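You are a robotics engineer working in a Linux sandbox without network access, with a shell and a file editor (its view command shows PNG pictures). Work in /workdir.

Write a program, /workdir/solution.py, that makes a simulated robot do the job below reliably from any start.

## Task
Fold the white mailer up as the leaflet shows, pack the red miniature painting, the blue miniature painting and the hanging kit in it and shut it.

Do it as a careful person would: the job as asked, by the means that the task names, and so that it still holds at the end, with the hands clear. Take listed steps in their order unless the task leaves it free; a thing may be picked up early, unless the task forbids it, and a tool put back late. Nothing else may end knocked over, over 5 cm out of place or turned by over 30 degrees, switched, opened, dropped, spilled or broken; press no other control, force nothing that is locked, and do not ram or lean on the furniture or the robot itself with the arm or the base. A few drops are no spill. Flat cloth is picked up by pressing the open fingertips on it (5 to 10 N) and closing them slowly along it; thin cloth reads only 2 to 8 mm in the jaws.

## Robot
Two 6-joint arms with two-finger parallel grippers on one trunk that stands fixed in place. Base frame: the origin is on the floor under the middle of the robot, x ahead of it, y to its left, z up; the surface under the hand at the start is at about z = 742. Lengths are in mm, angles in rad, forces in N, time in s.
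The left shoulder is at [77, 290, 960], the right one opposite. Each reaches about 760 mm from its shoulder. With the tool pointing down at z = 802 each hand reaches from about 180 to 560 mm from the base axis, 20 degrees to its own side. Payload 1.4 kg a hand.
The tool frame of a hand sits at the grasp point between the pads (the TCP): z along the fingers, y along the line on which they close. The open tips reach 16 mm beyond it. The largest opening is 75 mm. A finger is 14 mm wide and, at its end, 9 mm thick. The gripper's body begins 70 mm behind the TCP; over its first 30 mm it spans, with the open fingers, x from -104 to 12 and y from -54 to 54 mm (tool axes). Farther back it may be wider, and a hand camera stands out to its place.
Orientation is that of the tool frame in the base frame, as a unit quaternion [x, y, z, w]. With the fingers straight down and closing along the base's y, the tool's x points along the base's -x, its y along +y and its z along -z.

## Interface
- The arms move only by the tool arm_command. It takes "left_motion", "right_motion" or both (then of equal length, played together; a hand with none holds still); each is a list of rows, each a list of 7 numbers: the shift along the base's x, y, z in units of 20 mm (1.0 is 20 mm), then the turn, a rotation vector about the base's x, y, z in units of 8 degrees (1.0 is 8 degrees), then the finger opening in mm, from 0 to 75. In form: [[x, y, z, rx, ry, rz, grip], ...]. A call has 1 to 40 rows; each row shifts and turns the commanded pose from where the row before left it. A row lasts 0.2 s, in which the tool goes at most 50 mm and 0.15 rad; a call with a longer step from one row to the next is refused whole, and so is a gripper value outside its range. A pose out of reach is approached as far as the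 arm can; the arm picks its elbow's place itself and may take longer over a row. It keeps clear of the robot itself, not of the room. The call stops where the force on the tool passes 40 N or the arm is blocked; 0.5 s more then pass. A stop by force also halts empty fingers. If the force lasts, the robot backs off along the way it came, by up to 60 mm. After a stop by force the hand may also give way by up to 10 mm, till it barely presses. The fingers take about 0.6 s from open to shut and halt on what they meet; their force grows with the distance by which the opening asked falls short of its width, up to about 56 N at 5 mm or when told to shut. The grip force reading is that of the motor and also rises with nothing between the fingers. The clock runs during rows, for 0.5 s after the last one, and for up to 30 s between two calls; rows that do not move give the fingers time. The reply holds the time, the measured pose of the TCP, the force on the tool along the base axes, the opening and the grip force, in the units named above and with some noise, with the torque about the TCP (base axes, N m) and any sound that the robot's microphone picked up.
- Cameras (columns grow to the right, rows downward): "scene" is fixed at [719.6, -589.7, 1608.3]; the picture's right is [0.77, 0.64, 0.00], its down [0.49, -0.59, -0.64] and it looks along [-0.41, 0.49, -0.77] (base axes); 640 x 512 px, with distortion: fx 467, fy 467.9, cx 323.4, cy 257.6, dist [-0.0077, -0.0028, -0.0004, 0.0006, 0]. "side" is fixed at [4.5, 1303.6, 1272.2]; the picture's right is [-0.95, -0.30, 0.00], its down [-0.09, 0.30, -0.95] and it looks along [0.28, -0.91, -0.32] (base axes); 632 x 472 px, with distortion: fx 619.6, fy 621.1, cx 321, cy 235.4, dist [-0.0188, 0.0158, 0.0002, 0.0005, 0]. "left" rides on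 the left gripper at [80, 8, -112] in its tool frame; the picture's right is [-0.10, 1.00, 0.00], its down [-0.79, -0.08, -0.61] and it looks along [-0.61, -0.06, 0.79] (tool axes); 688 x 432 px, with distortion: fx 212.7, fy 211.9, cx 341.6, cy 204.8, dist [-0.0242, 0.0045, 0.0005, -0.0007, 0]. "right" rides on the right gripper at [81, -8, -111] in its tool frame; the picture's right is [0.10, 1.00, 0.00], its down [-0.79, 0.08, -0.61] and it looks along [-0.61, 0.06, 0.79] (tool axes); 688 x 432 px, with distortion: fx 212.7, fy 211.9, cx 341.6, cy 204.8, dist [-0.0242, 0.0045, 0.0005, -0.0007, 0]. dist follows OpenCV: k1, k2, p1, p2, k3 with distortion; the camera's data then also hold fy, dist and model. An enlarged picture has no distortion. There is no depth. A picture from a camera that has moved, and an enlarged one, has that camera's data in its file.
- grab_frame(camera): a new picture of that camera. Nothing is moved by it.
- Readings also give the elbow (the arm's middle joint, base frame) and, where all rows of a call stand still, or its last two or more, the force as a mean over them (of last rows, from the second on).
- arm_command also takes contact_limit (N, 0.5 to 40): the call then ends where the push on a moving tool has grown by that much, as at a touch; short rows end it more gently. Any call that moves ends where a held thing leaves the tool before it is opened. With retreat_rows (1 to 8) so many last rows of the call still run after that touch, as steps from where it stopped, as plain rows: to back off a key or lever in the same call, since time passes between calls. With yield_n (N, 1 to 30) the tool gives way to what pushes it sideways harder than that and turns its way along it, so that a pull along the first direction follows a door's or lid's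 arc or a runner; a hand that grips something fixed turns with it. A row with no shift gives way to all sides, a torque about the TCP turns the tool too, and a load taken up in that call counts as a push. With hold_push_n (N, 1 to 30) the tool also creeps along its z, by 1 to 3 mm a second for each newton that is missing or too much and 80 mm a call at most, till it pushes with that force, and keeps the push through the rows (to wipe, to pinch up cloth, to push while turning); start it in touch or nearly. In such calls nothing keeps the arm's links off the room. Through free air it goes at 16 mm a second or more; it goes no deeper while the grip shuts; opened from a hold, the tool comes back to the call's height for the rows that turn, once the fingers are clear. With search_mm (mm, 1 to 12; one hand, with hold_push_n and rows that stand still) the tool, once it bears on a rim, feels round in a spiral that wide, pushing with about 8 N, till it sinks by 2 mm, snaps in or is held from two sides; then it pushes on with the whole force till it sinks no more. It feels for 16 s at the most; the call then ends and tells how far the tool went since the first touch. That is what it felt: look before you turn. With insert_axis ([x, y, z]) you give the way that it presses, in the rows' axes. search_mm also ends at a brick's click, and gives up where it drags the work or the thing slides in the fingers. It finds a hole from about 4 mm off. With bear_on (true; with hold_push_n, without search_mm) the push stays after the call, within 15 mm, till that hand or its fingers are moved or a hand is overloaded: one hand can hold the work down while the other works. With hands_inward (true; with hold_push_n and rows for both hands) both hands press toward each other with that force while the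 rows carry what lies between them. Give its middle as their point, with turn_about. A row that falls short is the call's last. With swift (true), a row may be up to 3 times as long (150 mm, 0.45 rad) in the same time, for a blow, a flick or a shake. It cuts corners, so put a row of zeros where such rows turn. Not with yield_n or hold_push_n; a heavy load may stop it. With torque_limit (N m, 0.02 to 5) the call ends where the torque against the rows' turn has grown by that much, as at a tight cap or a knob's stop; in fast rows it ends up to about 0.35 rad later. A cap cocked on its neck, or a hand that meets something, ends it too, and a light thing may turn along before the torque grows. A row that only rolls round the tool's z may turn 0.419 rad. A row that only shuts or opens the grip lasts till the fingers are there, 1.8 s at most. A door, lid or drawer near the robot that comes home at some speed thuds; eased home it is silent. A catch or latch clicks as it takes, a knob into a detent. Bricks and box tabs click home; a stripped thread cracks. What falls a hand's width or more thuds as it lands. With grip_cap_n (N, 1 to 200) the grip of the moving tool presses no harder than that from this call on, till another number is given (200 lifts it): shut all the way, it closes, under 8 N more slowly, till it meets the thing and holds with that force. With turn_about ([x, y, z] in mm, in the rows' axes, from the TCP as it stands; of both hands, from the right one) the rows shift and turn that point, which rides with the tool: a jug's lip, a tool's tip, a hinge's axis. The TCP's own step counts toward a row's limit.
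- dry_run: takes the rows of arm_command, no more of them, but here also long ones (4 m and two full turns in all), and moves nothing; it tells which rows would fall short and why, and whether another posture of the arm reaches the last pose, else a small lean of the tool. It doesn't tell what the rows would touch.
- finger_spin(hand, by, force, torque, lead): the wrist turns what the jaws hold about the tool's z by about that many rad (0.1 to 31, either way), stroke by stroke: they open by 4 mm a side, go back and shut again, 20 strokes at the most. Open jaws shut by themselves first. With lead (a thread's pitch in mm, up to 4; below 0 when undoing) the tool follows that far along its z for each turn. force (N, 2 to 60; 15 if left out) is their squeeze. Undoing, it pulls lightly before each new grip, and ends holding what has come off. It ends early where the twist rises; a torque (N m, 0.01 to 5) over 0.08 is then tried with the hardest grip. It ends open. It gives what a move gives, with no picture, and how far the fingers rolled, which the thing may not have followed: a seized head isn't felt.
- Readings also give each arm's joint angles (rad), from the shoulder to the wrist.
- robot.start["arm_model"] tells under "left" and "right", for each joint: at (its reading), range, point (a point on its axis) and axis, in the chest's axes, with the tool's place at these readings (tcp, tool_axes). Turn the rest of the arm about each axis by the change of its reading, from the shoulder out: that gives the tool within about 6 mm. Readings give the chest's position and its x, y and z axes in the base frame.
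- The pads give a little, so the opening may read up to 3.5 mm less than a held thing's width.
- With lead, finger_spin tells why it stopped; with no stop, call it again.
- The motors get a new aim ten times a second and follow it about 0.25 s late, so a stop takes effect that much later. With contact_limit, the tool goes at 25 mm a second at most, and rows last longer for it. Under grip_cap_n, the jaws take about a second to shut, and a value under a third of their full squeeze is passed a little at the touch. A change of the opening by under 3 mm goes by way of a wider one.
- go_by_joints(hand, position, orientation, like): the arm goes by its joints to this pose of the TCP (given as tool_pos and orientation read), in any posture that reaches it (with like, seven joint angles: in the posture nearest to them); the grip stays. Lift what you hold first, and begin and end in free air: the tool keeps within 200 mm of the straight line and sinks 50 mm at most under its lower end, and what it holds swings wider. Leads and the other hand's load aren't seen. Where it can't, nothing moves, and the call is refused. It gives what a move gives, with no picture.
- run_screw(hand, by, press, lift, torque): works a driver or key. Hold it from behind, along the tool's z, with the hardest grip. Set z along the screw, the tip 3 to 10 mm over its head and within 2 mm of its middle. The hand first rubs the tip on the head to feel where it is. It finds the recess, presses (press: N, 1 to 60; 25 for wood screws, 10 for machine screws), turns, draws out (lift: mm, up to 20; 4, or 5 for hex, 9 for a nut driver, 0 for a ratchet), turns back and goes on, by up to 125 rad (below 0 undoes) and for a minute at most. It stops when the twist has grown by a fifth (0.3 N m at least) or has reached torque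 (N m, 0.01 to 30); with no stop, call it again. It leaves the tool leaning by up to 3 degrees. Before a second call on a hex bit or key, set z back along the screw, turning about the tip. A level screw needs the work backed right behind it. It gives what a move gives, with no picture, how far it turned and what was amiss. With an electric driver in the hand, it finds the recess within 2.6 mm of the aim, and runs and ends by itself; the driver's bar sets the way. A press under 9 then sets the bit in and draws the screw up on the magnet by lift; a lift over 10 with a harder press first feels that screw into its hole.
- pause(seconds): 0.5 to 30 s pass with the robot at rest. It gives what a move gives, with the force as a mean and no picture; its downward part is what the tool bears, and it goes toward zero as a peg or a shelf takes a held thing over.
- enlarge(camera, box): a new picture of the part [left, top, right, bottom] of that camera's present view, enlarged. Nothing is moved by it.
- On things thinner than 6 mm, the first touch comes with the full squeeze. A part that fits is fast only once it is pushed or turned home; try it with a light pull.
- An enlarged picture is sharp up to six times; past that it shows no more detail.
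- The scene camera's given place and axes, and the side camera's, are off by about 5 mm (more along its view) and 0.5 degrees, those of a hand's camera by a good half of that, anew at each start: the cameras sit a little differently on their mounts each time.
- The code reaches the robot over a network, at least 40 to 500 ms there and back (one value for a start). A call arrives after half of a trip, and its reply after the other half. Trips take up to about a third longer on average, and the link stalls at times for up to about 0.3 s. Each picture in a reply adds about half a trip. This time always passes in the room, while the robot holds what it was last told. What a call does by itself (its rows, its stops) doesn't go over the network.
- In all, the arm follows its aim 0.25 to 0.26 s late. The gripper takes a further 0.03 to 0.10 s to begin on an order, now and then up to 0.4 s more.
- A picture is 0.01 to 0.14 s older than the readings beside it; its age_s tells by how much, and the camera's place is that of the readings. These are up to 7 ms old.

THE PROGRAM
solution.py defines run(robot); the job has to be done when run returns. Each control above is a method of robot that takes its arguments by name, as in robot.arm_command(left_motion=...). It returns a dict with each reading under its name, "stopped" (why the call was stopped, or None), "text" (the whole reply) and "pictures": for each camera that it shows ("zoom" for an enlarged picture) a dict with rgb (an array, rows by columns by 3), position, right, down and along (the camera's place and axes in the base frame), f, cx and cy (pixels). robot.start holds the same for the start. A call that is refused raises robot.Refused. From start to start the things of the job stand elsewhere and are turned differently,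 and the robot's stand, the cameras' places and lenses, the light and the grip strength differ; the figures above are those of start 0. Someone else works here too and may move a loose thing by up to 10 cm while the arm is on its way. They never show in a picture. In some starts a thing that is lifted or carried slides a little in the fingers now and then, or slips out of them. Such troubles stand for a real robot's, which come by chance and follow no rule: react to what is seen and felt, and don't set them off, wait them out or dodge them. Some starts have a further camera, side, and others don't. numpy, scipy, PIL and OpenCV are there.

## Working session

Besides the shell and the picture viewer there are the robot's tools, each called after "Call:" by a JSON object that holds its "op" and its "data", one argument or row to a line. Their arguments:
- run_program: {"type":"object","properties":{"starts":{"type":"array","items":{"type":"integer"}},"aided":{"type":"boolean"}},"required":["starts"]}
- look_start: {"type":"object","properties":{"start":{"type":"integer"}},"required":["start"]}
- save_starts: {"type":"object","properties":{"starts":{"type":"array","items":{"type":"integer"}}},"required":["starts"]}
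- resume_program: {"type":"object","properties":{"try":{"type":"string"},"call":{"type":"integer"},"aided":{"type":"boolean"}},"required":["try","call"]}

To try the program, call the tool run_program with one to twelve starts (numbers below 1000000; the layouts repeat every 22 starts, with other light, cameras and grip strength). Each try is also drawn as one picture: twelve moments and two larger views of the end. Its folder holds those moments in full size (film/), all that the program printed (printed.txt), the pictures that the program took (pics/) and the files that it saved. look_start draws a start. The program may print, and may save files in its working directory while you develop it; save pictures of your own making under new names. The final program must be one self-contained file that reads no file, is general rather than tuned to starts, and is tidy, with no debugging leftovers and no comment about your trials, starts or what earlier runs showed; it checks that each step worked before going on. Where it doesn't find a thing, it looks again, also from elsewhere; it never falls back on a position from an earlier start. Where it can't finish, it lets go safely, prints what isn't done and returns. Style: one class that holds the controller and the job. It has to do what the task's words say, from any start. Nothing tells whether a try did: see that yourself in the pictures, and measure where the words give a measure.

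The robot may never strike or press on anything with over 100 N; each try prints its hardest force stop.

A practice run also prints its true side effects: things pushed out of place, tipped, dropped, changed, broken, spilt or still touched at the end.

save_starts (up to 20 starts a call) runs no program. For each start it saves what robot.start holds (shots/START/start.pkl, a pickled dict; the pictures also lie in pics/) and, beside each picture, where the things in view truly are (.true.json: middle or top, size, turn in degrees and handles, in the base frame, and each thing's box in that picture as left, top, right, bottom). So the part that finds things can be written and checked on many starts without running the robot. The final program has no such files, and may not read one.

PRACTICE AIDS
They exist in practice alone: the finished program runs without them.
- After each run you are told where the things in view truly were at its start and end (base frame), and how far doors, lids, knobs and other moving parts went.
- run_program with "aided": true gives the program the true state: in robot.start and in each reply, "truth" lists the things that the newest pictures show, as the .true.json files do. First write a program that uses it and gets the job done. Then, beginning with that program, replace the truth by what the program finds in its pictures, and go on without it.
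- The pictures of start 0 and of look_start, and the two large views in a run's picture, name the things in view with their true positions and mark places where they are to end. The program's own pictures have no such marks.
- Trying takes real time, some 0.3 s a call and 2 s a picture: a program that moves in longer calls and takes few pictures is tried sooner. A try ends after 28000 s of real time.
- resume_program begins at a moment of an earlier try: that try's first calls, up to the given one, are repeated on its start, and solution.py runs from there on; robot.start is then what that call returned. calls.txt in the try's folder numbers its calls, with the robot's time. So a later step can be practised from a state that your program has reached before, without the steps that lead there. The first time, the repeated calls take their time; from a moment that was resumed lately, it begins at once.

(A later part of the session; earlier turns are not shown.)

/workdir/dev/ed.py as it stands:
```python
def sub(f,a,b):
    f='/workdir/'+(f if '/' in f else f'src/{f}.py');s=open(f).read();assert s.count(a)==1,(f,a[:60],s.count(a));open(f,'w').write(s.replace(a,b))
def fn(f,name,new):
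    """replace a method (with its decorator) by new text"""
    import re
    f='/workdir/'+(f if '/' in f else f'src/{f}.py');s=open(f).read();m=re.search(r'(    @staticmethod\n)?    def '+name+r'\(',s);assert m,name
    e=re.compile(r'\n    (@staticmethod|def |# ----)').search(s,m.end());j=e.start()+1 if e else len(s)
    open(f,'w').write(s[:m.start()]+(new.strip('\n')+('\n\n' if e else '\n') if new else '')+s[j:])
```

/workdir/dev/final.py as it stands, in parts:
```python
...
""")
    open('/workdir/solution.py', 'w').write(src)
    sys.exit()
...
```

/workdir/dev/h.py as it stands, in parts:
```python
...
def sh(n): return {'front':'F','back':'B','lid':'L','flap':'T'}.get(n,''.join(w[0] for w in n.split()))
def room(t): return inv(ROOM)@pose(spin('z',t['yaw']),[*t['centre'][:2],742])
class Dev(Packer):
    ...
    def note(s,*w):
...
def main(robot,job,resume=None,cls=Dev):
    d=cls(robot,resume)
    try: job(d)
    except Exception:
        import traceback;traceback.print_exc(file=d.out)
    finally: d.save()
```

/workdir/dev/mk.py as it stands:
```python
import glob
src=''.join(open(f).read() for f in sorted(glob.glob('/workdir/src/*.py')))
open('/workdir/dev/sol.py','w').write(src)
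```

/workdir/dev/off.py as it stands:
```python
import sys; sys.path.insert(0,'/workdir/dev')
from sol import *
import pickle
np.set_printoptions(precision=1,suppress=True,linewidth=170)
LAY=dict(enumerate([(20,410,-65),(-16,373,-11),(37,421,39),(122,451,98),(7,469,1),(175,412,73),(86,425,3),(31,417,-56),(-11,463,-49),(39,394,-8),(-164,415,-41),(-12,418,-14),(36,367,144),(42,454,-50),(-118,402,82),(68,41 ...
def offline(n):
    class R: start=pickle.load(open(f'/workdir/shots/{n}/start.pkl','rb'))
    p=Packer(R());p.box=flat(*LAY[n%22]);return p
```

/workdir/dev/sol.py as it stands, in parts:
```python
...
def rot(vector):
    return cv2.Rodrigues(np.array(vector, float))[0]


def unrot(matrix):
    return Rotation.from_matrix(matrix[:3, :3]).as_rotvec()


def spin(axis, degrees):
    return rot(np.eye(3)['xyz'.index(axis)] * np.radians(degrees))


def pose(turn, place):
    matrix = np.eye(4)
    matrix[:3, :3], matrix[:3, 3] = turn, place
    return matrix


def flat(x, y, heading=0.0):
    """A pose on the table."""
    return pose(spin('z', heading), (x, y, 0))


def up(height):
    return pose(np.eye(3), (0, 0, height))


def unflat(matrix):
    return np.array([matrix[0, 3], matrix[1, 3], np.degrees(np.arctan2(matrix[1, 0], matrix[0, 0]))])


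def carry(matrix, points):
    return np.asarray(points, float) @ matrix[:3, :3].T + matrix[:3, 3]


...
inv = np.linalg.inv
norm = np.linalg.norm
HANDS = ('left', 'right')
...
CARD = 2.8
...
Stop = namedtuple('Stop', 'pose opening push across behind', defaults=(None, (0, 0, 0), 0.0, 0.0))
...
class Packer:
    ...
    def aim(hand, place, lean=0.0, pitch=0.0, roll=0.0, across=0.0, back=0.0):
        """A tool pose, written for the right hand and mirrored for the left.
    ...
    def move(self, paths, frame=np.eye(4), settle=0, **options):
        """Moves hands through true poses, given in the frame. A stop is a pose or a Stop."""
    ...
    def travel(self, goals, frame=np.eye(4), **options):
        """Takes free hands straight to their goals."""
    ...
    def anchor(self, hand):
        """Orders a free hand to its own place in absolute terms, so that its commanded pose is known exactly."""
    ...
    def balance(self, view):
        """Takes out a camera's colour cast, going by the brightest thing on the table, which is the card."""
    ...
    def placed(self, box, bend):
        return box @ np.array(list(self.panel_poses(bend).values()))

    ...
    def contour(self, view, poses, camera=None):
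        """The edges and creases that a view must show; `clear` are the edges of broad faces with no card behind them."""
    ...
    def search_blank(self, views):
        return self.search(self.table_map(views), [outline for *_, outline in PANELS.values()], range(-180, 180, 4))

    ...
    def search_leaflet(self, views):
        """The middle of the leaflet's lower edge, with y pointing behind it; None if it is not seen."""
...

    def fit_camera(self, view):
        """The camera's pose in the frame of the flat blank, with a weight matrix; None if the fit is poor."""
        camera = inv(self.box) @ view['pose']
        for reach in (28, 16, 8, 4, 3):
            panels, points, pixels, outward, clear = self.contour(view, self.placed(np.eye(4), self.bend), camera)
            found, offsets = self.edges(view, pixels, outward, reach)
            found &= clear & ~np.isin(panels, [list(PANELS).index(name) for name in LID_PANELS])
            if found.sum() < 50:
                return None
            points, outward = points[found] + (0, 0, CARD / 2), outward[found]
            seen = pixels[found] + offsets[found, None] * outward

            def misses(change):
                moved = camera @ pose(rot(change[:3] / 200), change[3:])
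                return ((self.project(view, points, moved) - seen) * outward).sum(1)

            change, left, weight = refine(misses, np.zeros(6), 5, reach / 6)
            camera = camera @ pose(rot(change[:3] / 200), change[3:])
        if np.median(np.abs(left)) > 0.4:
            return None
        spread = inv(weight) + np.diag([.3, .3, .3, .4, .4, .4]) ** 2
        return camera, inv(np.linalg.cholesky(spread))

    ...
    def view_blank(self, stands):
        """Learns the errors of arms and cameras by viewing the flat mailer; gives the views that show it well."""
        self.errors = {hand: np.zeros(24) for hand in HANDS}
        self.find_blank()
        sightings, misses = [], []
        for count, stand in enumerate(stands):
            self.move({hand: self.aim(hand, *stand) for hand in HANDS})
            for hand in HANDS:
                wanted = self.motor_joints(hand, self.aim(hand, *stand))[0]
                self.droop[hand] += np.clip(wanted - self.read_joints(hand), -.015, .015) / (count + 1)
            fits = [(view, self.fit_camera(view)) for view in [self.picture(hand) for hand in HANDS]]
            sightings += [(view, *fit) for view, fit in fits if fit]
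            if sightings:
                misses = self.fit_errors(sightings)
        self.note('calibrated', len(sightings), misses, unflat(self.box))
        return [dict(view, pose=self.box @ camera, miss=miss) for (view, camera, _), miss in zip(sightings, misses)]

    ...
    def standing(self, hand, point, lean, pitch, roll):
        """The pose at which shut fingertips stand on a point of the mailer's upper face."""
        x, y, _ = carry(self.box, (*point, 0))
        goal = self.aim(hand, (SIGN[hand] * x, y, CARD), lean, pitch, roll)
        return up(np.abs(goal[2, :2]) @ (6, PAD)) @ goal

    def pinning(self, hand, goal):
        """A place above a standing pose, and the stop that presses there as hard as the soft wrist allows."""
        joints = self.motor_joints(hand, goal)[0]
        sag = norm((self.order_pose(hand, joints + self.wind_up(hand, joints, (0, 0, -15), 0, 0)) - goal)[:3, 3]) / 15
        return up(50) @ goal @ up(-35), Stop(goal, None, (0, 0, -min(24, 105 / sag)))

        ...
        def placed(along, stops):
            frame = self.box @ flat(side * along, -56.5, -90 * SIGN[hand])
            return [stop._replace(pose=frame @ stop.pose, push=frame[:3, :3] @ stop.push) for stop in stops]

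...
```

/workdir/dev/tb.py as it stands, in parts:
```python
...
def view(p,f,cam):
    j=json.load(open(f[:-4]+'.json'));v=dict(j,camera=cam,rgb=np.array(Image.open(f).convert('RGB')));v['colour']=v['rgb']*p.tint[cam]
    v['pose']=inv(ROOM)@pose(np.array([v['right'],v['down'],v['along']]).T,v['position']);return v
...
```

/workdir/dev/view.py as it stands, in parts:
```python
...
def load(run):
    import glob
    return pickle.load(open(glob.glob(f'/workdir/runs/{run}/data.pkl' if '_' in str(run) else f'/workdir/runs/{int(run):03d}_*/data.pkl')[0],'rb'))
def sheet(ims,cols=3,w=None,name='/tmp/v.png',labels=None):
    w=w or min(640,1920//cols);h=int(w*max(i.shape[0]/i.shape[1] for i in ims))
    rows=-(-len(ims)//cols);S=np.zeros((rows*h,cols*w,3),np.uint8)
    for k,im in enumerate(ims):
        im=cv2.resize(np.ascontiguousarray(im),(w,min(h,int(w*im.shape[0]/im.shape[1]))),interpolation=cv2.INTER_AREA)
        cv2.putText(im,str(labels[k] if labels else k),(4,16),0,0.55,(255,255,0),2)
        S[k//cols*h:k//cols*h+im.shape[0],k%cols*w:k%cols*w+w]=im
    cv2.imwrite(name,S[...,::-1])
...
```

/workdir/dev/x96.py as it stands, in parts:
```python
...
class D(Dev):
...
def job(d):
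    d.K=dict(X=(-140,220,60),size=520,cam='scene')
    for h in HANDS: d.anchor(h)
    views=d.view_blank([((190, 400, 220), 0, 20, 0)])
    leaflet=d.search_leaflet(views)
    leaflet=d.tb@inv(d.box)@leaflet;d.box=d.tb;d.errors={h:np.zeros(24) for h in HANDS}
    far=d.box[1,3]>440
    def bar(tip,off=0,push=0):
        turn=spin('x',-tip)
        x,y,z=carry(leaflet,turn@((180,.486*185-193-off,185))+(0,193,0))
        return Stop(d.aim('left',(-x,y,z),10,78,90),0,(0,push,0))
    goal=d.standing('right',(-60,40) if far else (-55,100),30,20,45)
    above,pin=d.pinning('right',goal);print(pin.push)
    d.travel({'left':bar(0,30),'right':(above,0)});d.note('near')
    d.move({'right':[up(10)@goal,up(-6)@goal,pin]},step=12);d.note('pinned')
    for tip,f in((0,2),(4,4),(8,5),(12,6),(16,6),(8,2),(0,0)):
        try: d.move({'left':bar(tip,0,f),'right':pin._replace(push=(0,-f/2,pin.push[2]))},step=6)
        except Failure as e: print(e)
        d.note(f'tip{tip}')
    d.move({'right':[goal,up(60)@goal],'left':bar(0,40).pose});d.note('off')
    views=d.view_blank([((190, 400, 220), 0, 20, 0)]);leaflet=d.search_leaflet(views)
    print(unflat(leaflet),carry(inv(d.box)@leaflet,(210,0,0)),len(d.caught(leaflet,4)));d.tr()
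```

View /tmp/v.png

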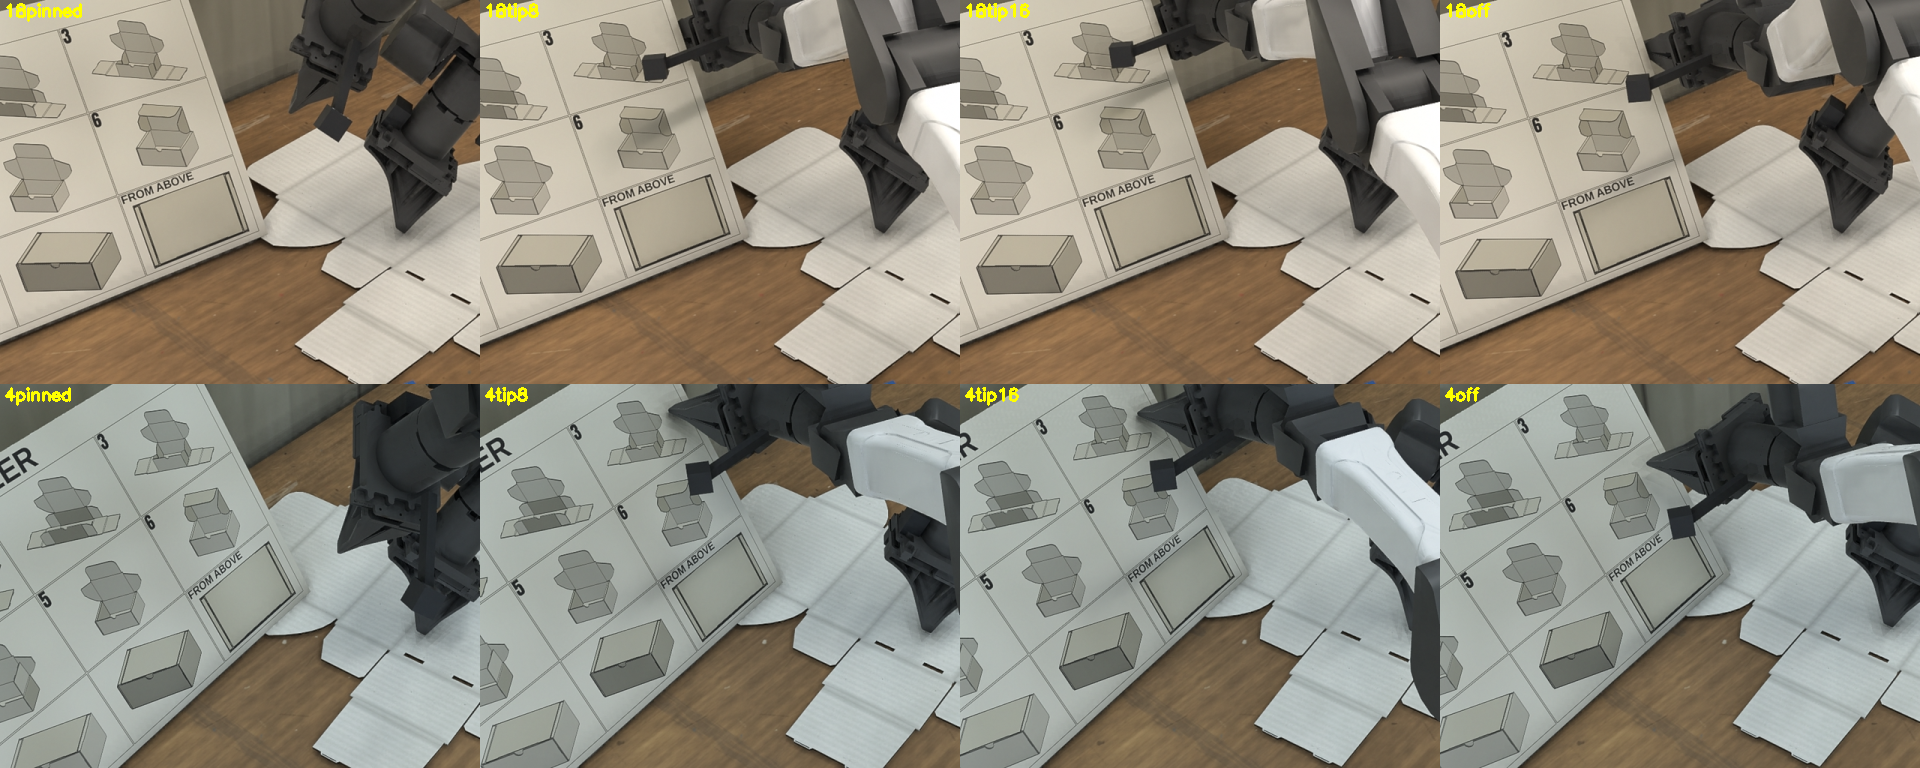

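```bash
cd /workdir/dev; cat > t2.py <<'EOF'
from off import *
from view import load,sheet
P=load('096_start18')['pics']
p=offline(18)
vs=[p.balance(dict(v,colour=v['rgb']*p.tint[v['camera']])) for v in P[:3]]
print(p.tint);p.box,m=p.search_blank(vs);print(unflat(p.box),m)
ims=[]
for v in P[3:5]:
    v=dict(v,colour=v['rgb']*p.tint[v['camera']]);f=p.fit_camera(v)
    im=v['rgb'].copy()
    for cam,col in((inv(p.box)@v['pose'],(255,0,0)),(f and f[0],(0,0,255))):
        if cam is None: continue
        for u in p.contour(v,p.placed(np.eye(4),p.bend),cam).pixels.astype(int): cv2.circle(im,tuple(map(int,u)),1,col,-1)
    ims.append(im);print(f and unflat(v['pose']@inv(f[0])),f and (v['pose']@inv(f[0]))[2])
sheet(ims,2,800)
EOF
python3 t2.py
```

```text
{'left': array([1., 1., 1.], dtype=float32), 'right': array([1., 1., 1.], dtype=float32), 'scene': array([1., 1., 1.], dtype=float32)}
[ -5. 415.   4.] 0.6644921506738026
[ -2.9 499.8  12.5] [ -0.    0.9   0.3 -60.6]
[ -4.8 409.    4.8] [-0.  -0.   1.  -4.9]
```

View /tmp/v.png

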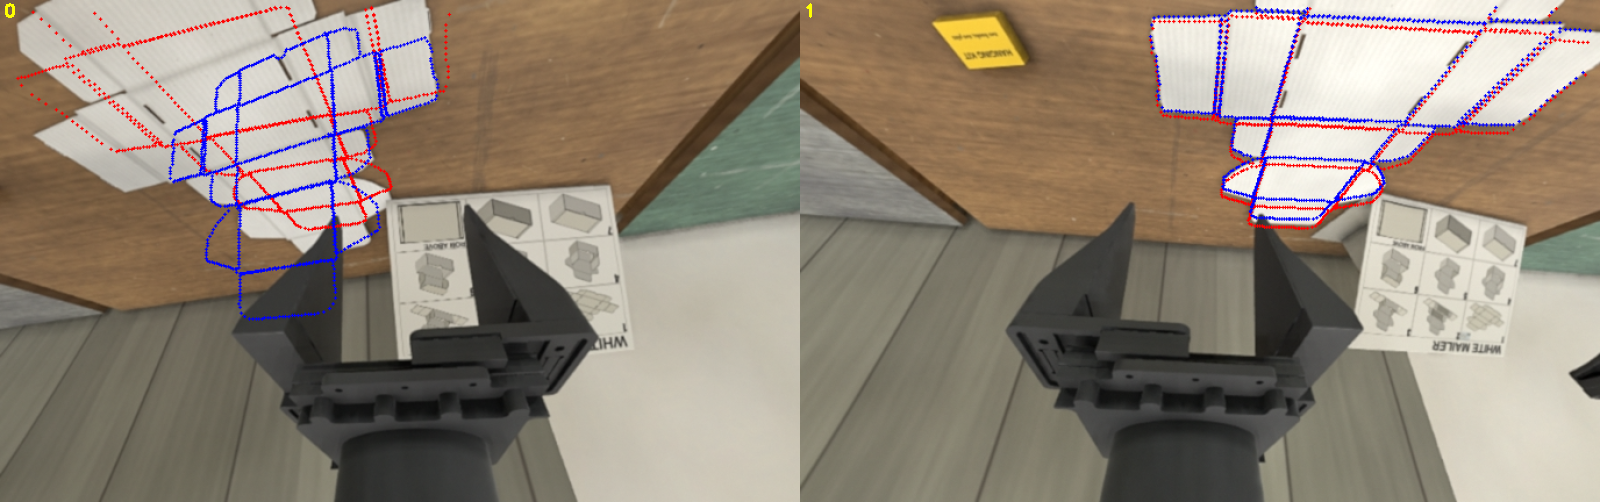

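```bash
cd /workdir/dev; cat > e3.py <<'EOF'
from ed import *
sub('c_eye','''    def fit_camera(self, view):
        """The camera's pose in the frame of the flat blank, with a weight matrix; None if the fit is poor."""
        camera = inv(self.box) @ view['pose']
        for reach''','''    def locate_camera(self, view):
        """The camera's pose in the frame of the flat blank, with a weight matrix; None if no fit is good."""
        guess = inv(self.box) @ view['pose']
        for turn in np.radians(5) * np.r_[np.zeros((1, 3)), np.eye(3), -np.eye(3)]:
            fit = self.fit_camera(view, guess @ pose(rot(turn), 0))
            if fit and norm(unrot(inv(guess) @ fit[0])) < np.radians(12) and norm((fit[0] - guess)[:3, 3]) < 50:
                return fit
        return None

    def fit_camera(self, view, camera):
        for reach''')
sub('d_cal',"self.fit_camera(view))","self.locate_camera(view))")
EOF
python3 e3.py; python3 mk.py; sed -i 's/p.fit_camera(v)/p.locate_camera(v)/' t2.py; python3 t2.py
python3 - <<'EOF'
s=open('/workdir/dev/x96.py').read()
s=s.replace("far=d.box[1,3]>440","far=d.reading['chest position'] is None;print(unflat(leaflet),carry(inv(d.box)@leaflet,(210,0,0)))")
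s=s.replace("(180,.486*185-193-off,185)","(160,.486*185-193-off,185)").replace("10,78,90","5,78,90")
s=s.replace("(-55,100),30,20,45","(-55,100),42,20,45")
s=s.replace("d.travel({'left':bar(0,30),'right':(above,0)})","d.travel({'left':bar(0,30)});d.travel({'right':(above,0)})")
open('/workdir/dev/x96.py','w').write(s);open('/workdir/solution.py','w').write(s)
EOF
```

```text
{'left': array([1., 1., 1.], dtype=float32), 'right': array([1., 1., 1.], dtype=float32), 'scene': array([1., 1., 1.], dtype=float32)}
[ -5. 415.   4.] 0.6644921506738026
[  9.7 441.1   8.2] [ 0.1  0.1  1.  20.4]
[ -4.8 409.    4.8] [-0.  -0.   1.  -4.9]
```

Call:
{"op": "run_program", "data": {
  "starts": [18],
  "aided": true
}}

```text
start 18: the program ran to its end; ended at 65 s after 40 calls; force stops 1, the hardest at 40 N; side effects: none; picture: runs/097_start18/film.png
truly, at the start (base frame, mm): white mailer middle [413.0, 9.0, 744.0], turned -85.0 degrees; red miniature painting middle [258.0, 377.0, 750.0], turned 145.0 degrees; white mailer inside top [417.0, 9.0, 745.0], turned -85.0 degrees; blue miniature painting middle [290.0, 258.0, 750.0], turned 162.0 degrees; hanging kit middle [423.0, -422.0, 750.0], turned -80.0 degrees; white mailer right front ear middle [333.0, -114.0, 744.0], turned to 0.4 degrees (shut 90.0, open 0.0); white mailer left inner wall middle [394.0, 217.0, 744.0], turned to 0.0 degrees (shut 90.0, open 0.0); white mailer left wall top middle [398.0, 178.0, 744.0], turned to -0.0 degrees (shut 90.0, open 0.0); white mailer front wall middle [321.0, 1.0, 744.0], turned to 0.2 degrees (shut 90.0, open 0.0); white mailer left outer wall middle [402.0, 139.0, 744.0], turned to 0.0 degrees (shut 90.0, open 0.0); white mailer right outer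 wall middle [425.0, -120.0, 744.0], turned to -0.0 degrees (shut 90.0, open 0.0); white mailer left front ear middle [312.0, 115.0, 744.0], turned to 0.3 degrees (shut 90.0, open 0.0); white mailer right wall top middle [429.0, -160.0, 744.0], turned to 0.0 degrees (shut 90.0, open 0.0); white mailer right inner wall middle [433.0, -199.0, 744.0], turned to 0.1 degrees (shut 90.0, open 0.0); white mailer left back ear middle [494.0, 132.0, 744.0], turned to 0.5 degrees (shut 90.0, open 0.0); white mailer right back ear middle [515.0, -97.0, 744.0], turned to 0.3 degrees (shut 90.0, open 0.0)
truly, at the end (base frame, mm): white mailer middle [439.0, 60.0, 744.0], turned -115.0 degrees; red miniature painting middle [258.0, 377.0, 750.0], turned 145.0 degrees; white mailer inside top [442.0, 59.0, 745.0], turned -115.0 degrees; blue miniature painting middle [290.0, 258.0, 750.0], turned 162.0 degrees; hanging kit middle [423.0, -422.0, 750.0], turned -80.0 degrees; white mailer left front ear middle [404.0, 203.0, 744.0], turned to 0.2 degrees (shut 90.0, open 0.0); white mailer right inner wall middle [352.0, -130.0, 744.0], turned to 0.2 degrees (shut 90.0, open 0.0); white mailer left outer wall middle [493.0, 179.0, 744.0], turned to 0.0 degrees (shut 90.0, open 0.0); white mailer front wall middle [355.0, 99.0, 744.0], turned to -0.0 degrees (shut 90.0, open 0.0); white mailer right wall top middle [368.0, -94.0, 744.0], turned to 0.1 degrees (shut 90.0, open 0.0); white mailer left wall top middle [510.0, 215.0, 744.0], turned to 0.2 degrees (shut 90.0, open 0.0); white mailer left inner wall middle [526.0, 250.0, 744.0], turned to 0.2 degrees (shut 90.0, open 0.0); white mailer right outer wall middle [385.0, -58.0, 744.0], turned to 0.0 degrees (shut 90.0,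 open 0.0); white mailer right back ear middle [474.0, -83.0, 744.0], turned to 0.6 degrees (shut 90.0, open 0.0); white mailer left back ear middle [570.0, 127.0, 744.0], turned to 0.8 degrees (shut 90.0, open 0.0); white mailer right lid wing middle [560.0, -116.0, 744.0], turned to 0.1 degrees (shut 90.0, open 0.0)
truly, parts that move: white mailer right front ear turns from 90 (shut) to 0 (open) degrees: 0.4 at the start, 0.4 to 0.4 on the way, 0.4 at the end; white mailer left inner wall turns from 90 (shut) to 0 (open) degrees: 0 at the start, -0.3 to 0.2 on the way, 0.2 at the end; white mailer left wall top turns from 90 (shut) to 0 (open) degrees: -0 at the start, -0.3 to 0.2 on the way, 0.2 at the end; white mailer front wall turns from 90 (shut) to 0 (open) degrees: 0.2 at the start, 0 to 0.2 on the way, -0 at the end; white mailer left outer wall turns from 90 (shut) to 0 (open) degrees: 0 at the start, 0 to 0.3 on the way, 0 at the end; white mailer right outer wall turns from 90 (shut) to 0 (open) degrees: -0 at the start, -0 to -0 on the way, 0 at the end; white mailer left front ear turns from 90 (shut) to 0 (open) degrees: 0.3 at the start, 0.2 to 0.3 on the way, 0.2 at the end; white mailer right wall top turns from 90 (shut) to 0 (open) degrees: 0 at the start, 0 to 0.1 on the way, 0.1 at the end
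```

```bash
cd /workdir/dev; cat ../runs/097_start18/log.txt | cut -c1-190; python3 view.py 097_start18 6:14 4
```

```text
   calibrated 2 [0.3 0.3] [ -8.7 413.2   7. ]
[-369.1  628.8   -7.2] [-134.7  202.     0. ]
(0, 0, np.float64(-12.213873979177919))
[16] near l:[-175.2  270.4  176.2] l22 p76 F[-0.7 -0.6 -0.5] w0.2 r:[-27.6  84.   75.2] l40 p23 F[ 4.1 -8.3  1.5] w0.0
       near box [ -9. 413.   5.] ('leaf', array([-371.4,  626.4,   -8. ]), 1, 'corner', array([-137.8,  197. ])) {'lw': -1.0, 'L': 4.1}
   !! 14 stopped in row 17 (right hand): the arm was blocked (hand on something outside); the commanded pose is now the measured one []
[21] pinned l:[-174.8  270.5  176.6] l22 p77 F[ 0.3  0.2 -0.5] w0.2 r:[-54.  104.2   9. ] l41 p24 F[ 0.1  1.2 -0.5] w0.0
       pinned box [-11. 415.   5.] ('leaf', array([-372.4,  628.4,   -8. ]), 1, 'corner', array([-136.8,  196.9])) {'lw': -0.9, 'L': 3.9}
[26] tip0 l:[-165.8  303.7  191.2] l28 p78 F[-0.5 -3.9  2.2] w0.2 r:[-46.7  97.2  -0.2] l37 p23 F[ 4.  -5.1 16.3] w0.0
       tip0 box [-14. 424.   3.] ('leaf', array([-368.1,  644.7,   -9. ]), 1, 'corner', array([-136.6,  195.3])) {'lw': -0.9, 'L': 4.0}
   !! 18 stopped in row 2 (right hand): the force on the tool passed its limit at 40 N (the readings are from after the stop); the commanded pose is now the measured one []
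[27] tip4 l:[-164.9  305.3  193.4] l29 p79 F[-0.4  1.   0. ] w0.2 r:[-51.8 103.9   8.9] l40 p24 F[-0.8  1.6 -1.7] w0.0
       tip4 box [-15. 425.   3.] ('leaf', array([-368.1,  647.7,   -9. ]), 0, 'corner', array([-135.5,  197.2])) {'lbe': 1.1, 'lw': -0.9, 'L': 3.5}
   !! 20 stopped in row 22 (right hand): the arm was blocked (hand on something outside); the commanded pose is now the measured one []
[33] tip8 l:[-159.4  329.9  202.2] l31 p78 F[ 0.3  1.6 -0.3] w0.2 r:[-50.1 105.2   8.6] l40 p24 F[-0.7  0.9 -1.9] w0.0
       tip8 box [-60. 440. -25.] None {'lbe': 0.9, 'lw': 1.2}
   !! 22 stopped in row 23 (right hand): the arm was blocked (hand on something outside); the commanded pose is now the measured one []
[39] tip12 l:[-157.2  345.3  210.8] l32 p79 F[ 0.5  0.4 -0.6] w0.2 r:[-48.5 102.9   7.9] l40 p24 F[ 0.2  0.2 -1. ] w0.0
       tip12 box [-59. 439. -25.] None {'lbe': 0.9, 'lw': 1.2}
   !! 24 stopped in row 22 (right hand): the arm was blocked (hand on something outside); the commanded pose is now the measured one []
[45] tip16 l:[-153.7  359.1  216.9] l35 p79 F[0.2 0.8 0.1] w0.2 r:[-48.4 103.3   8.7] l40 p23 F[-0.3  0.6 -1.4] w0.0
       tip16 box [-59. 439. -25.] None {'lw': 1.2}
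[50] tip8 l:[-161.8  330.1  188.9] l26 p76 F[ 0.7  2.1 -1.4] w0.2 r:[-44.7  96.7   0.1] l37 p22 F[ 5.5 -6.  17.3] w0.0
       tip8 box [-59. 439. -25.] ('leaf', array([-352.7,  672.7,   -4. ]), 0, 'corner', array([-168.9,  163. ])) {'lw': 1.1}
[52] tip0 l:[-166.7  301.   173.4] l24 p76 F[0.9 2.4 0.2] w0.2 r:[-44.7  97.3   0.6] l38 p23 F[ 2.2 -2.1 15.5] w0.0
       tip0 box [-59. 439. -25.] ('leaf', array([-352.7,  672.7,   -4. ]), 0, 'corner', array([-168.9,  163. ])) {'lw': 1.1}
[55] off l:[-176.   263.1  175.9] l25 p76 F[-0.1  1.8 -1.1] w0.2 r:[-45.   89.9  48.8] l37 p21 F[ 2.5 -1.9 -2.5] w0.0
       off box [-60. 439. -25.] None {'lw': 1.1}
   calibrated 2 [0.3 0.2] [-61.3 436.7 -23. ]
[-359.   663.6   -2. ] [-166.7  167.7    0. ] 0
        box [-60. 439. -25.] None {'lw': 1.1}
```

View /tmp/v.png

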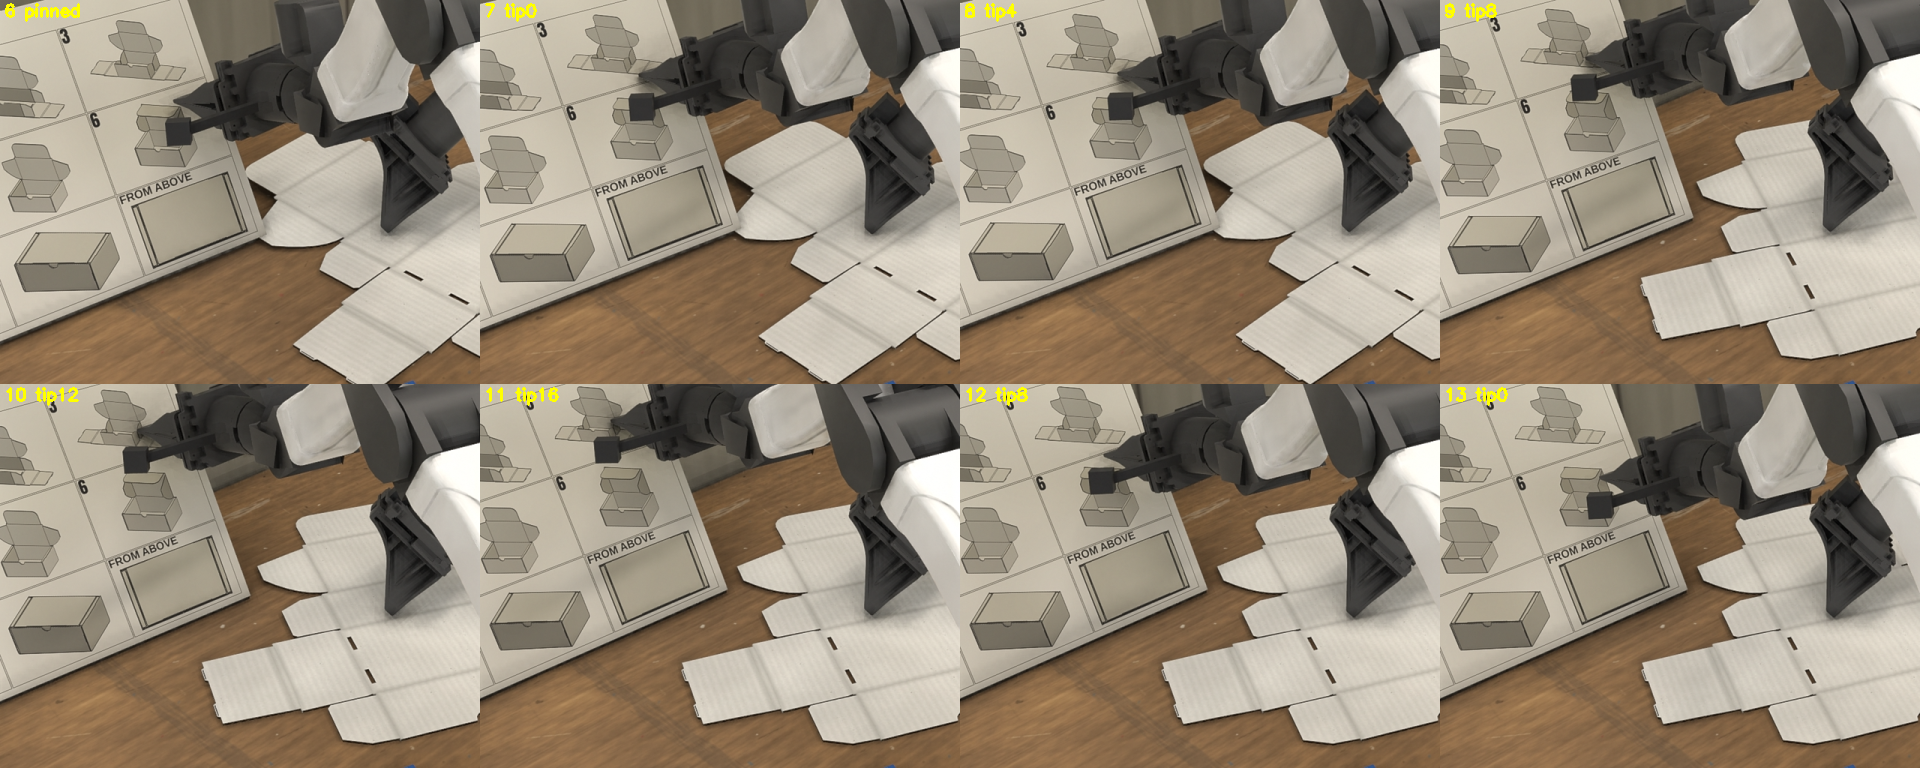

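```bash
cd /workdir/dev; cat > x98.py <<'EOF'
import sys; sys.path.insert(0,'/workdir/dev')
from h import *
class D(Dev):
    def tr(s,tag=''):
        L=s.things.get('leaflet')
        if L: P=room(L)@flat(0,-96.5)
        print('      box',unflat(s.tb),*(('leaf',unflat(P),L.get('tilt'),'corner',carry(inv(s.tb)@P,(210,0,0))[:2]) if L else ()),{sh(k):v for k,v in s.tang.items() if abs(v)>.9})
def run(robot): main(robot,job,cls=D)
def job(d):
    d.K=dict(X=(-260,260,90),size=620,cam='scene')
    import os;V=int(abs(d.robot.start['left_tool_pos'][0])*10)%3
    for h in HANDS: d.anchor(h)
    views=d.view_blank([((190, 400, 220), 0, 20, 0)])
    leaflet=d.search_leaflet(views)
    H=(185,230,185)[V]
    print('V',V,unflat(leaflet),carry(inv(d.box)@leaflet,(210,0,0)))
    def bar(tip,off=0,push=0):
        turn=spin('x',-tip)
        x,y,z=carry(leaflet,turn@((170,.486*H-193-off,H))+(0,193,0))
        return Stop(d.aim('left',(-x,y,z),5,78,90),0,(0,push,0))
    goal=d.standing('right',(-55,100),35,20,45)
    above,pin=d.pinning('right',goal);print(pin.push);F=-pin.push[2]*.8
    if V==2: goal=up(-3)@d.standing('right',(-35,90),30,0,0)@flat(0,0,0)
    op=75 if V==2 else 0
    if V==2: goal=up(2)@d.aim('right',(*carry(d.box,(-35,90,0))[:2],CARD),30,20,60)
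    d.travel({'left':bar(0,30)});d.travel({'right':(up(40)@goal,op)})
    d.move({'right':[up(10)@goal,up(-6)@goal,Stop(goal,None,(0,0,-F))]},step=12);d.note('pinned')
    for tip,f in((0,1),(1,2.5),(2,3.5),(4,4),(6,4.5),(8,5),(10,5),(4,1)):
        try: d.move({'left':bar(tip,0,f),'right':Stop(goal,None,(0,-f/2,-F))},step=6)
        except Failure as e: print(e)
        d.note(f'tip{tip}')
    d.move({'right':[goal,up(60)@goal],'left':bar(0,40).pose});d.note('off')
EOF
cp x98.py ../solution.py; python3 - <<'EOF'
import pickle
for n in (18,): print(n,int(abs(pickle.load(open(f'/workdir/shots/{n}/start.pkl','rb'))['left_tool_pos'][0])*10)%3)
EOF
```

```text
18 2
```

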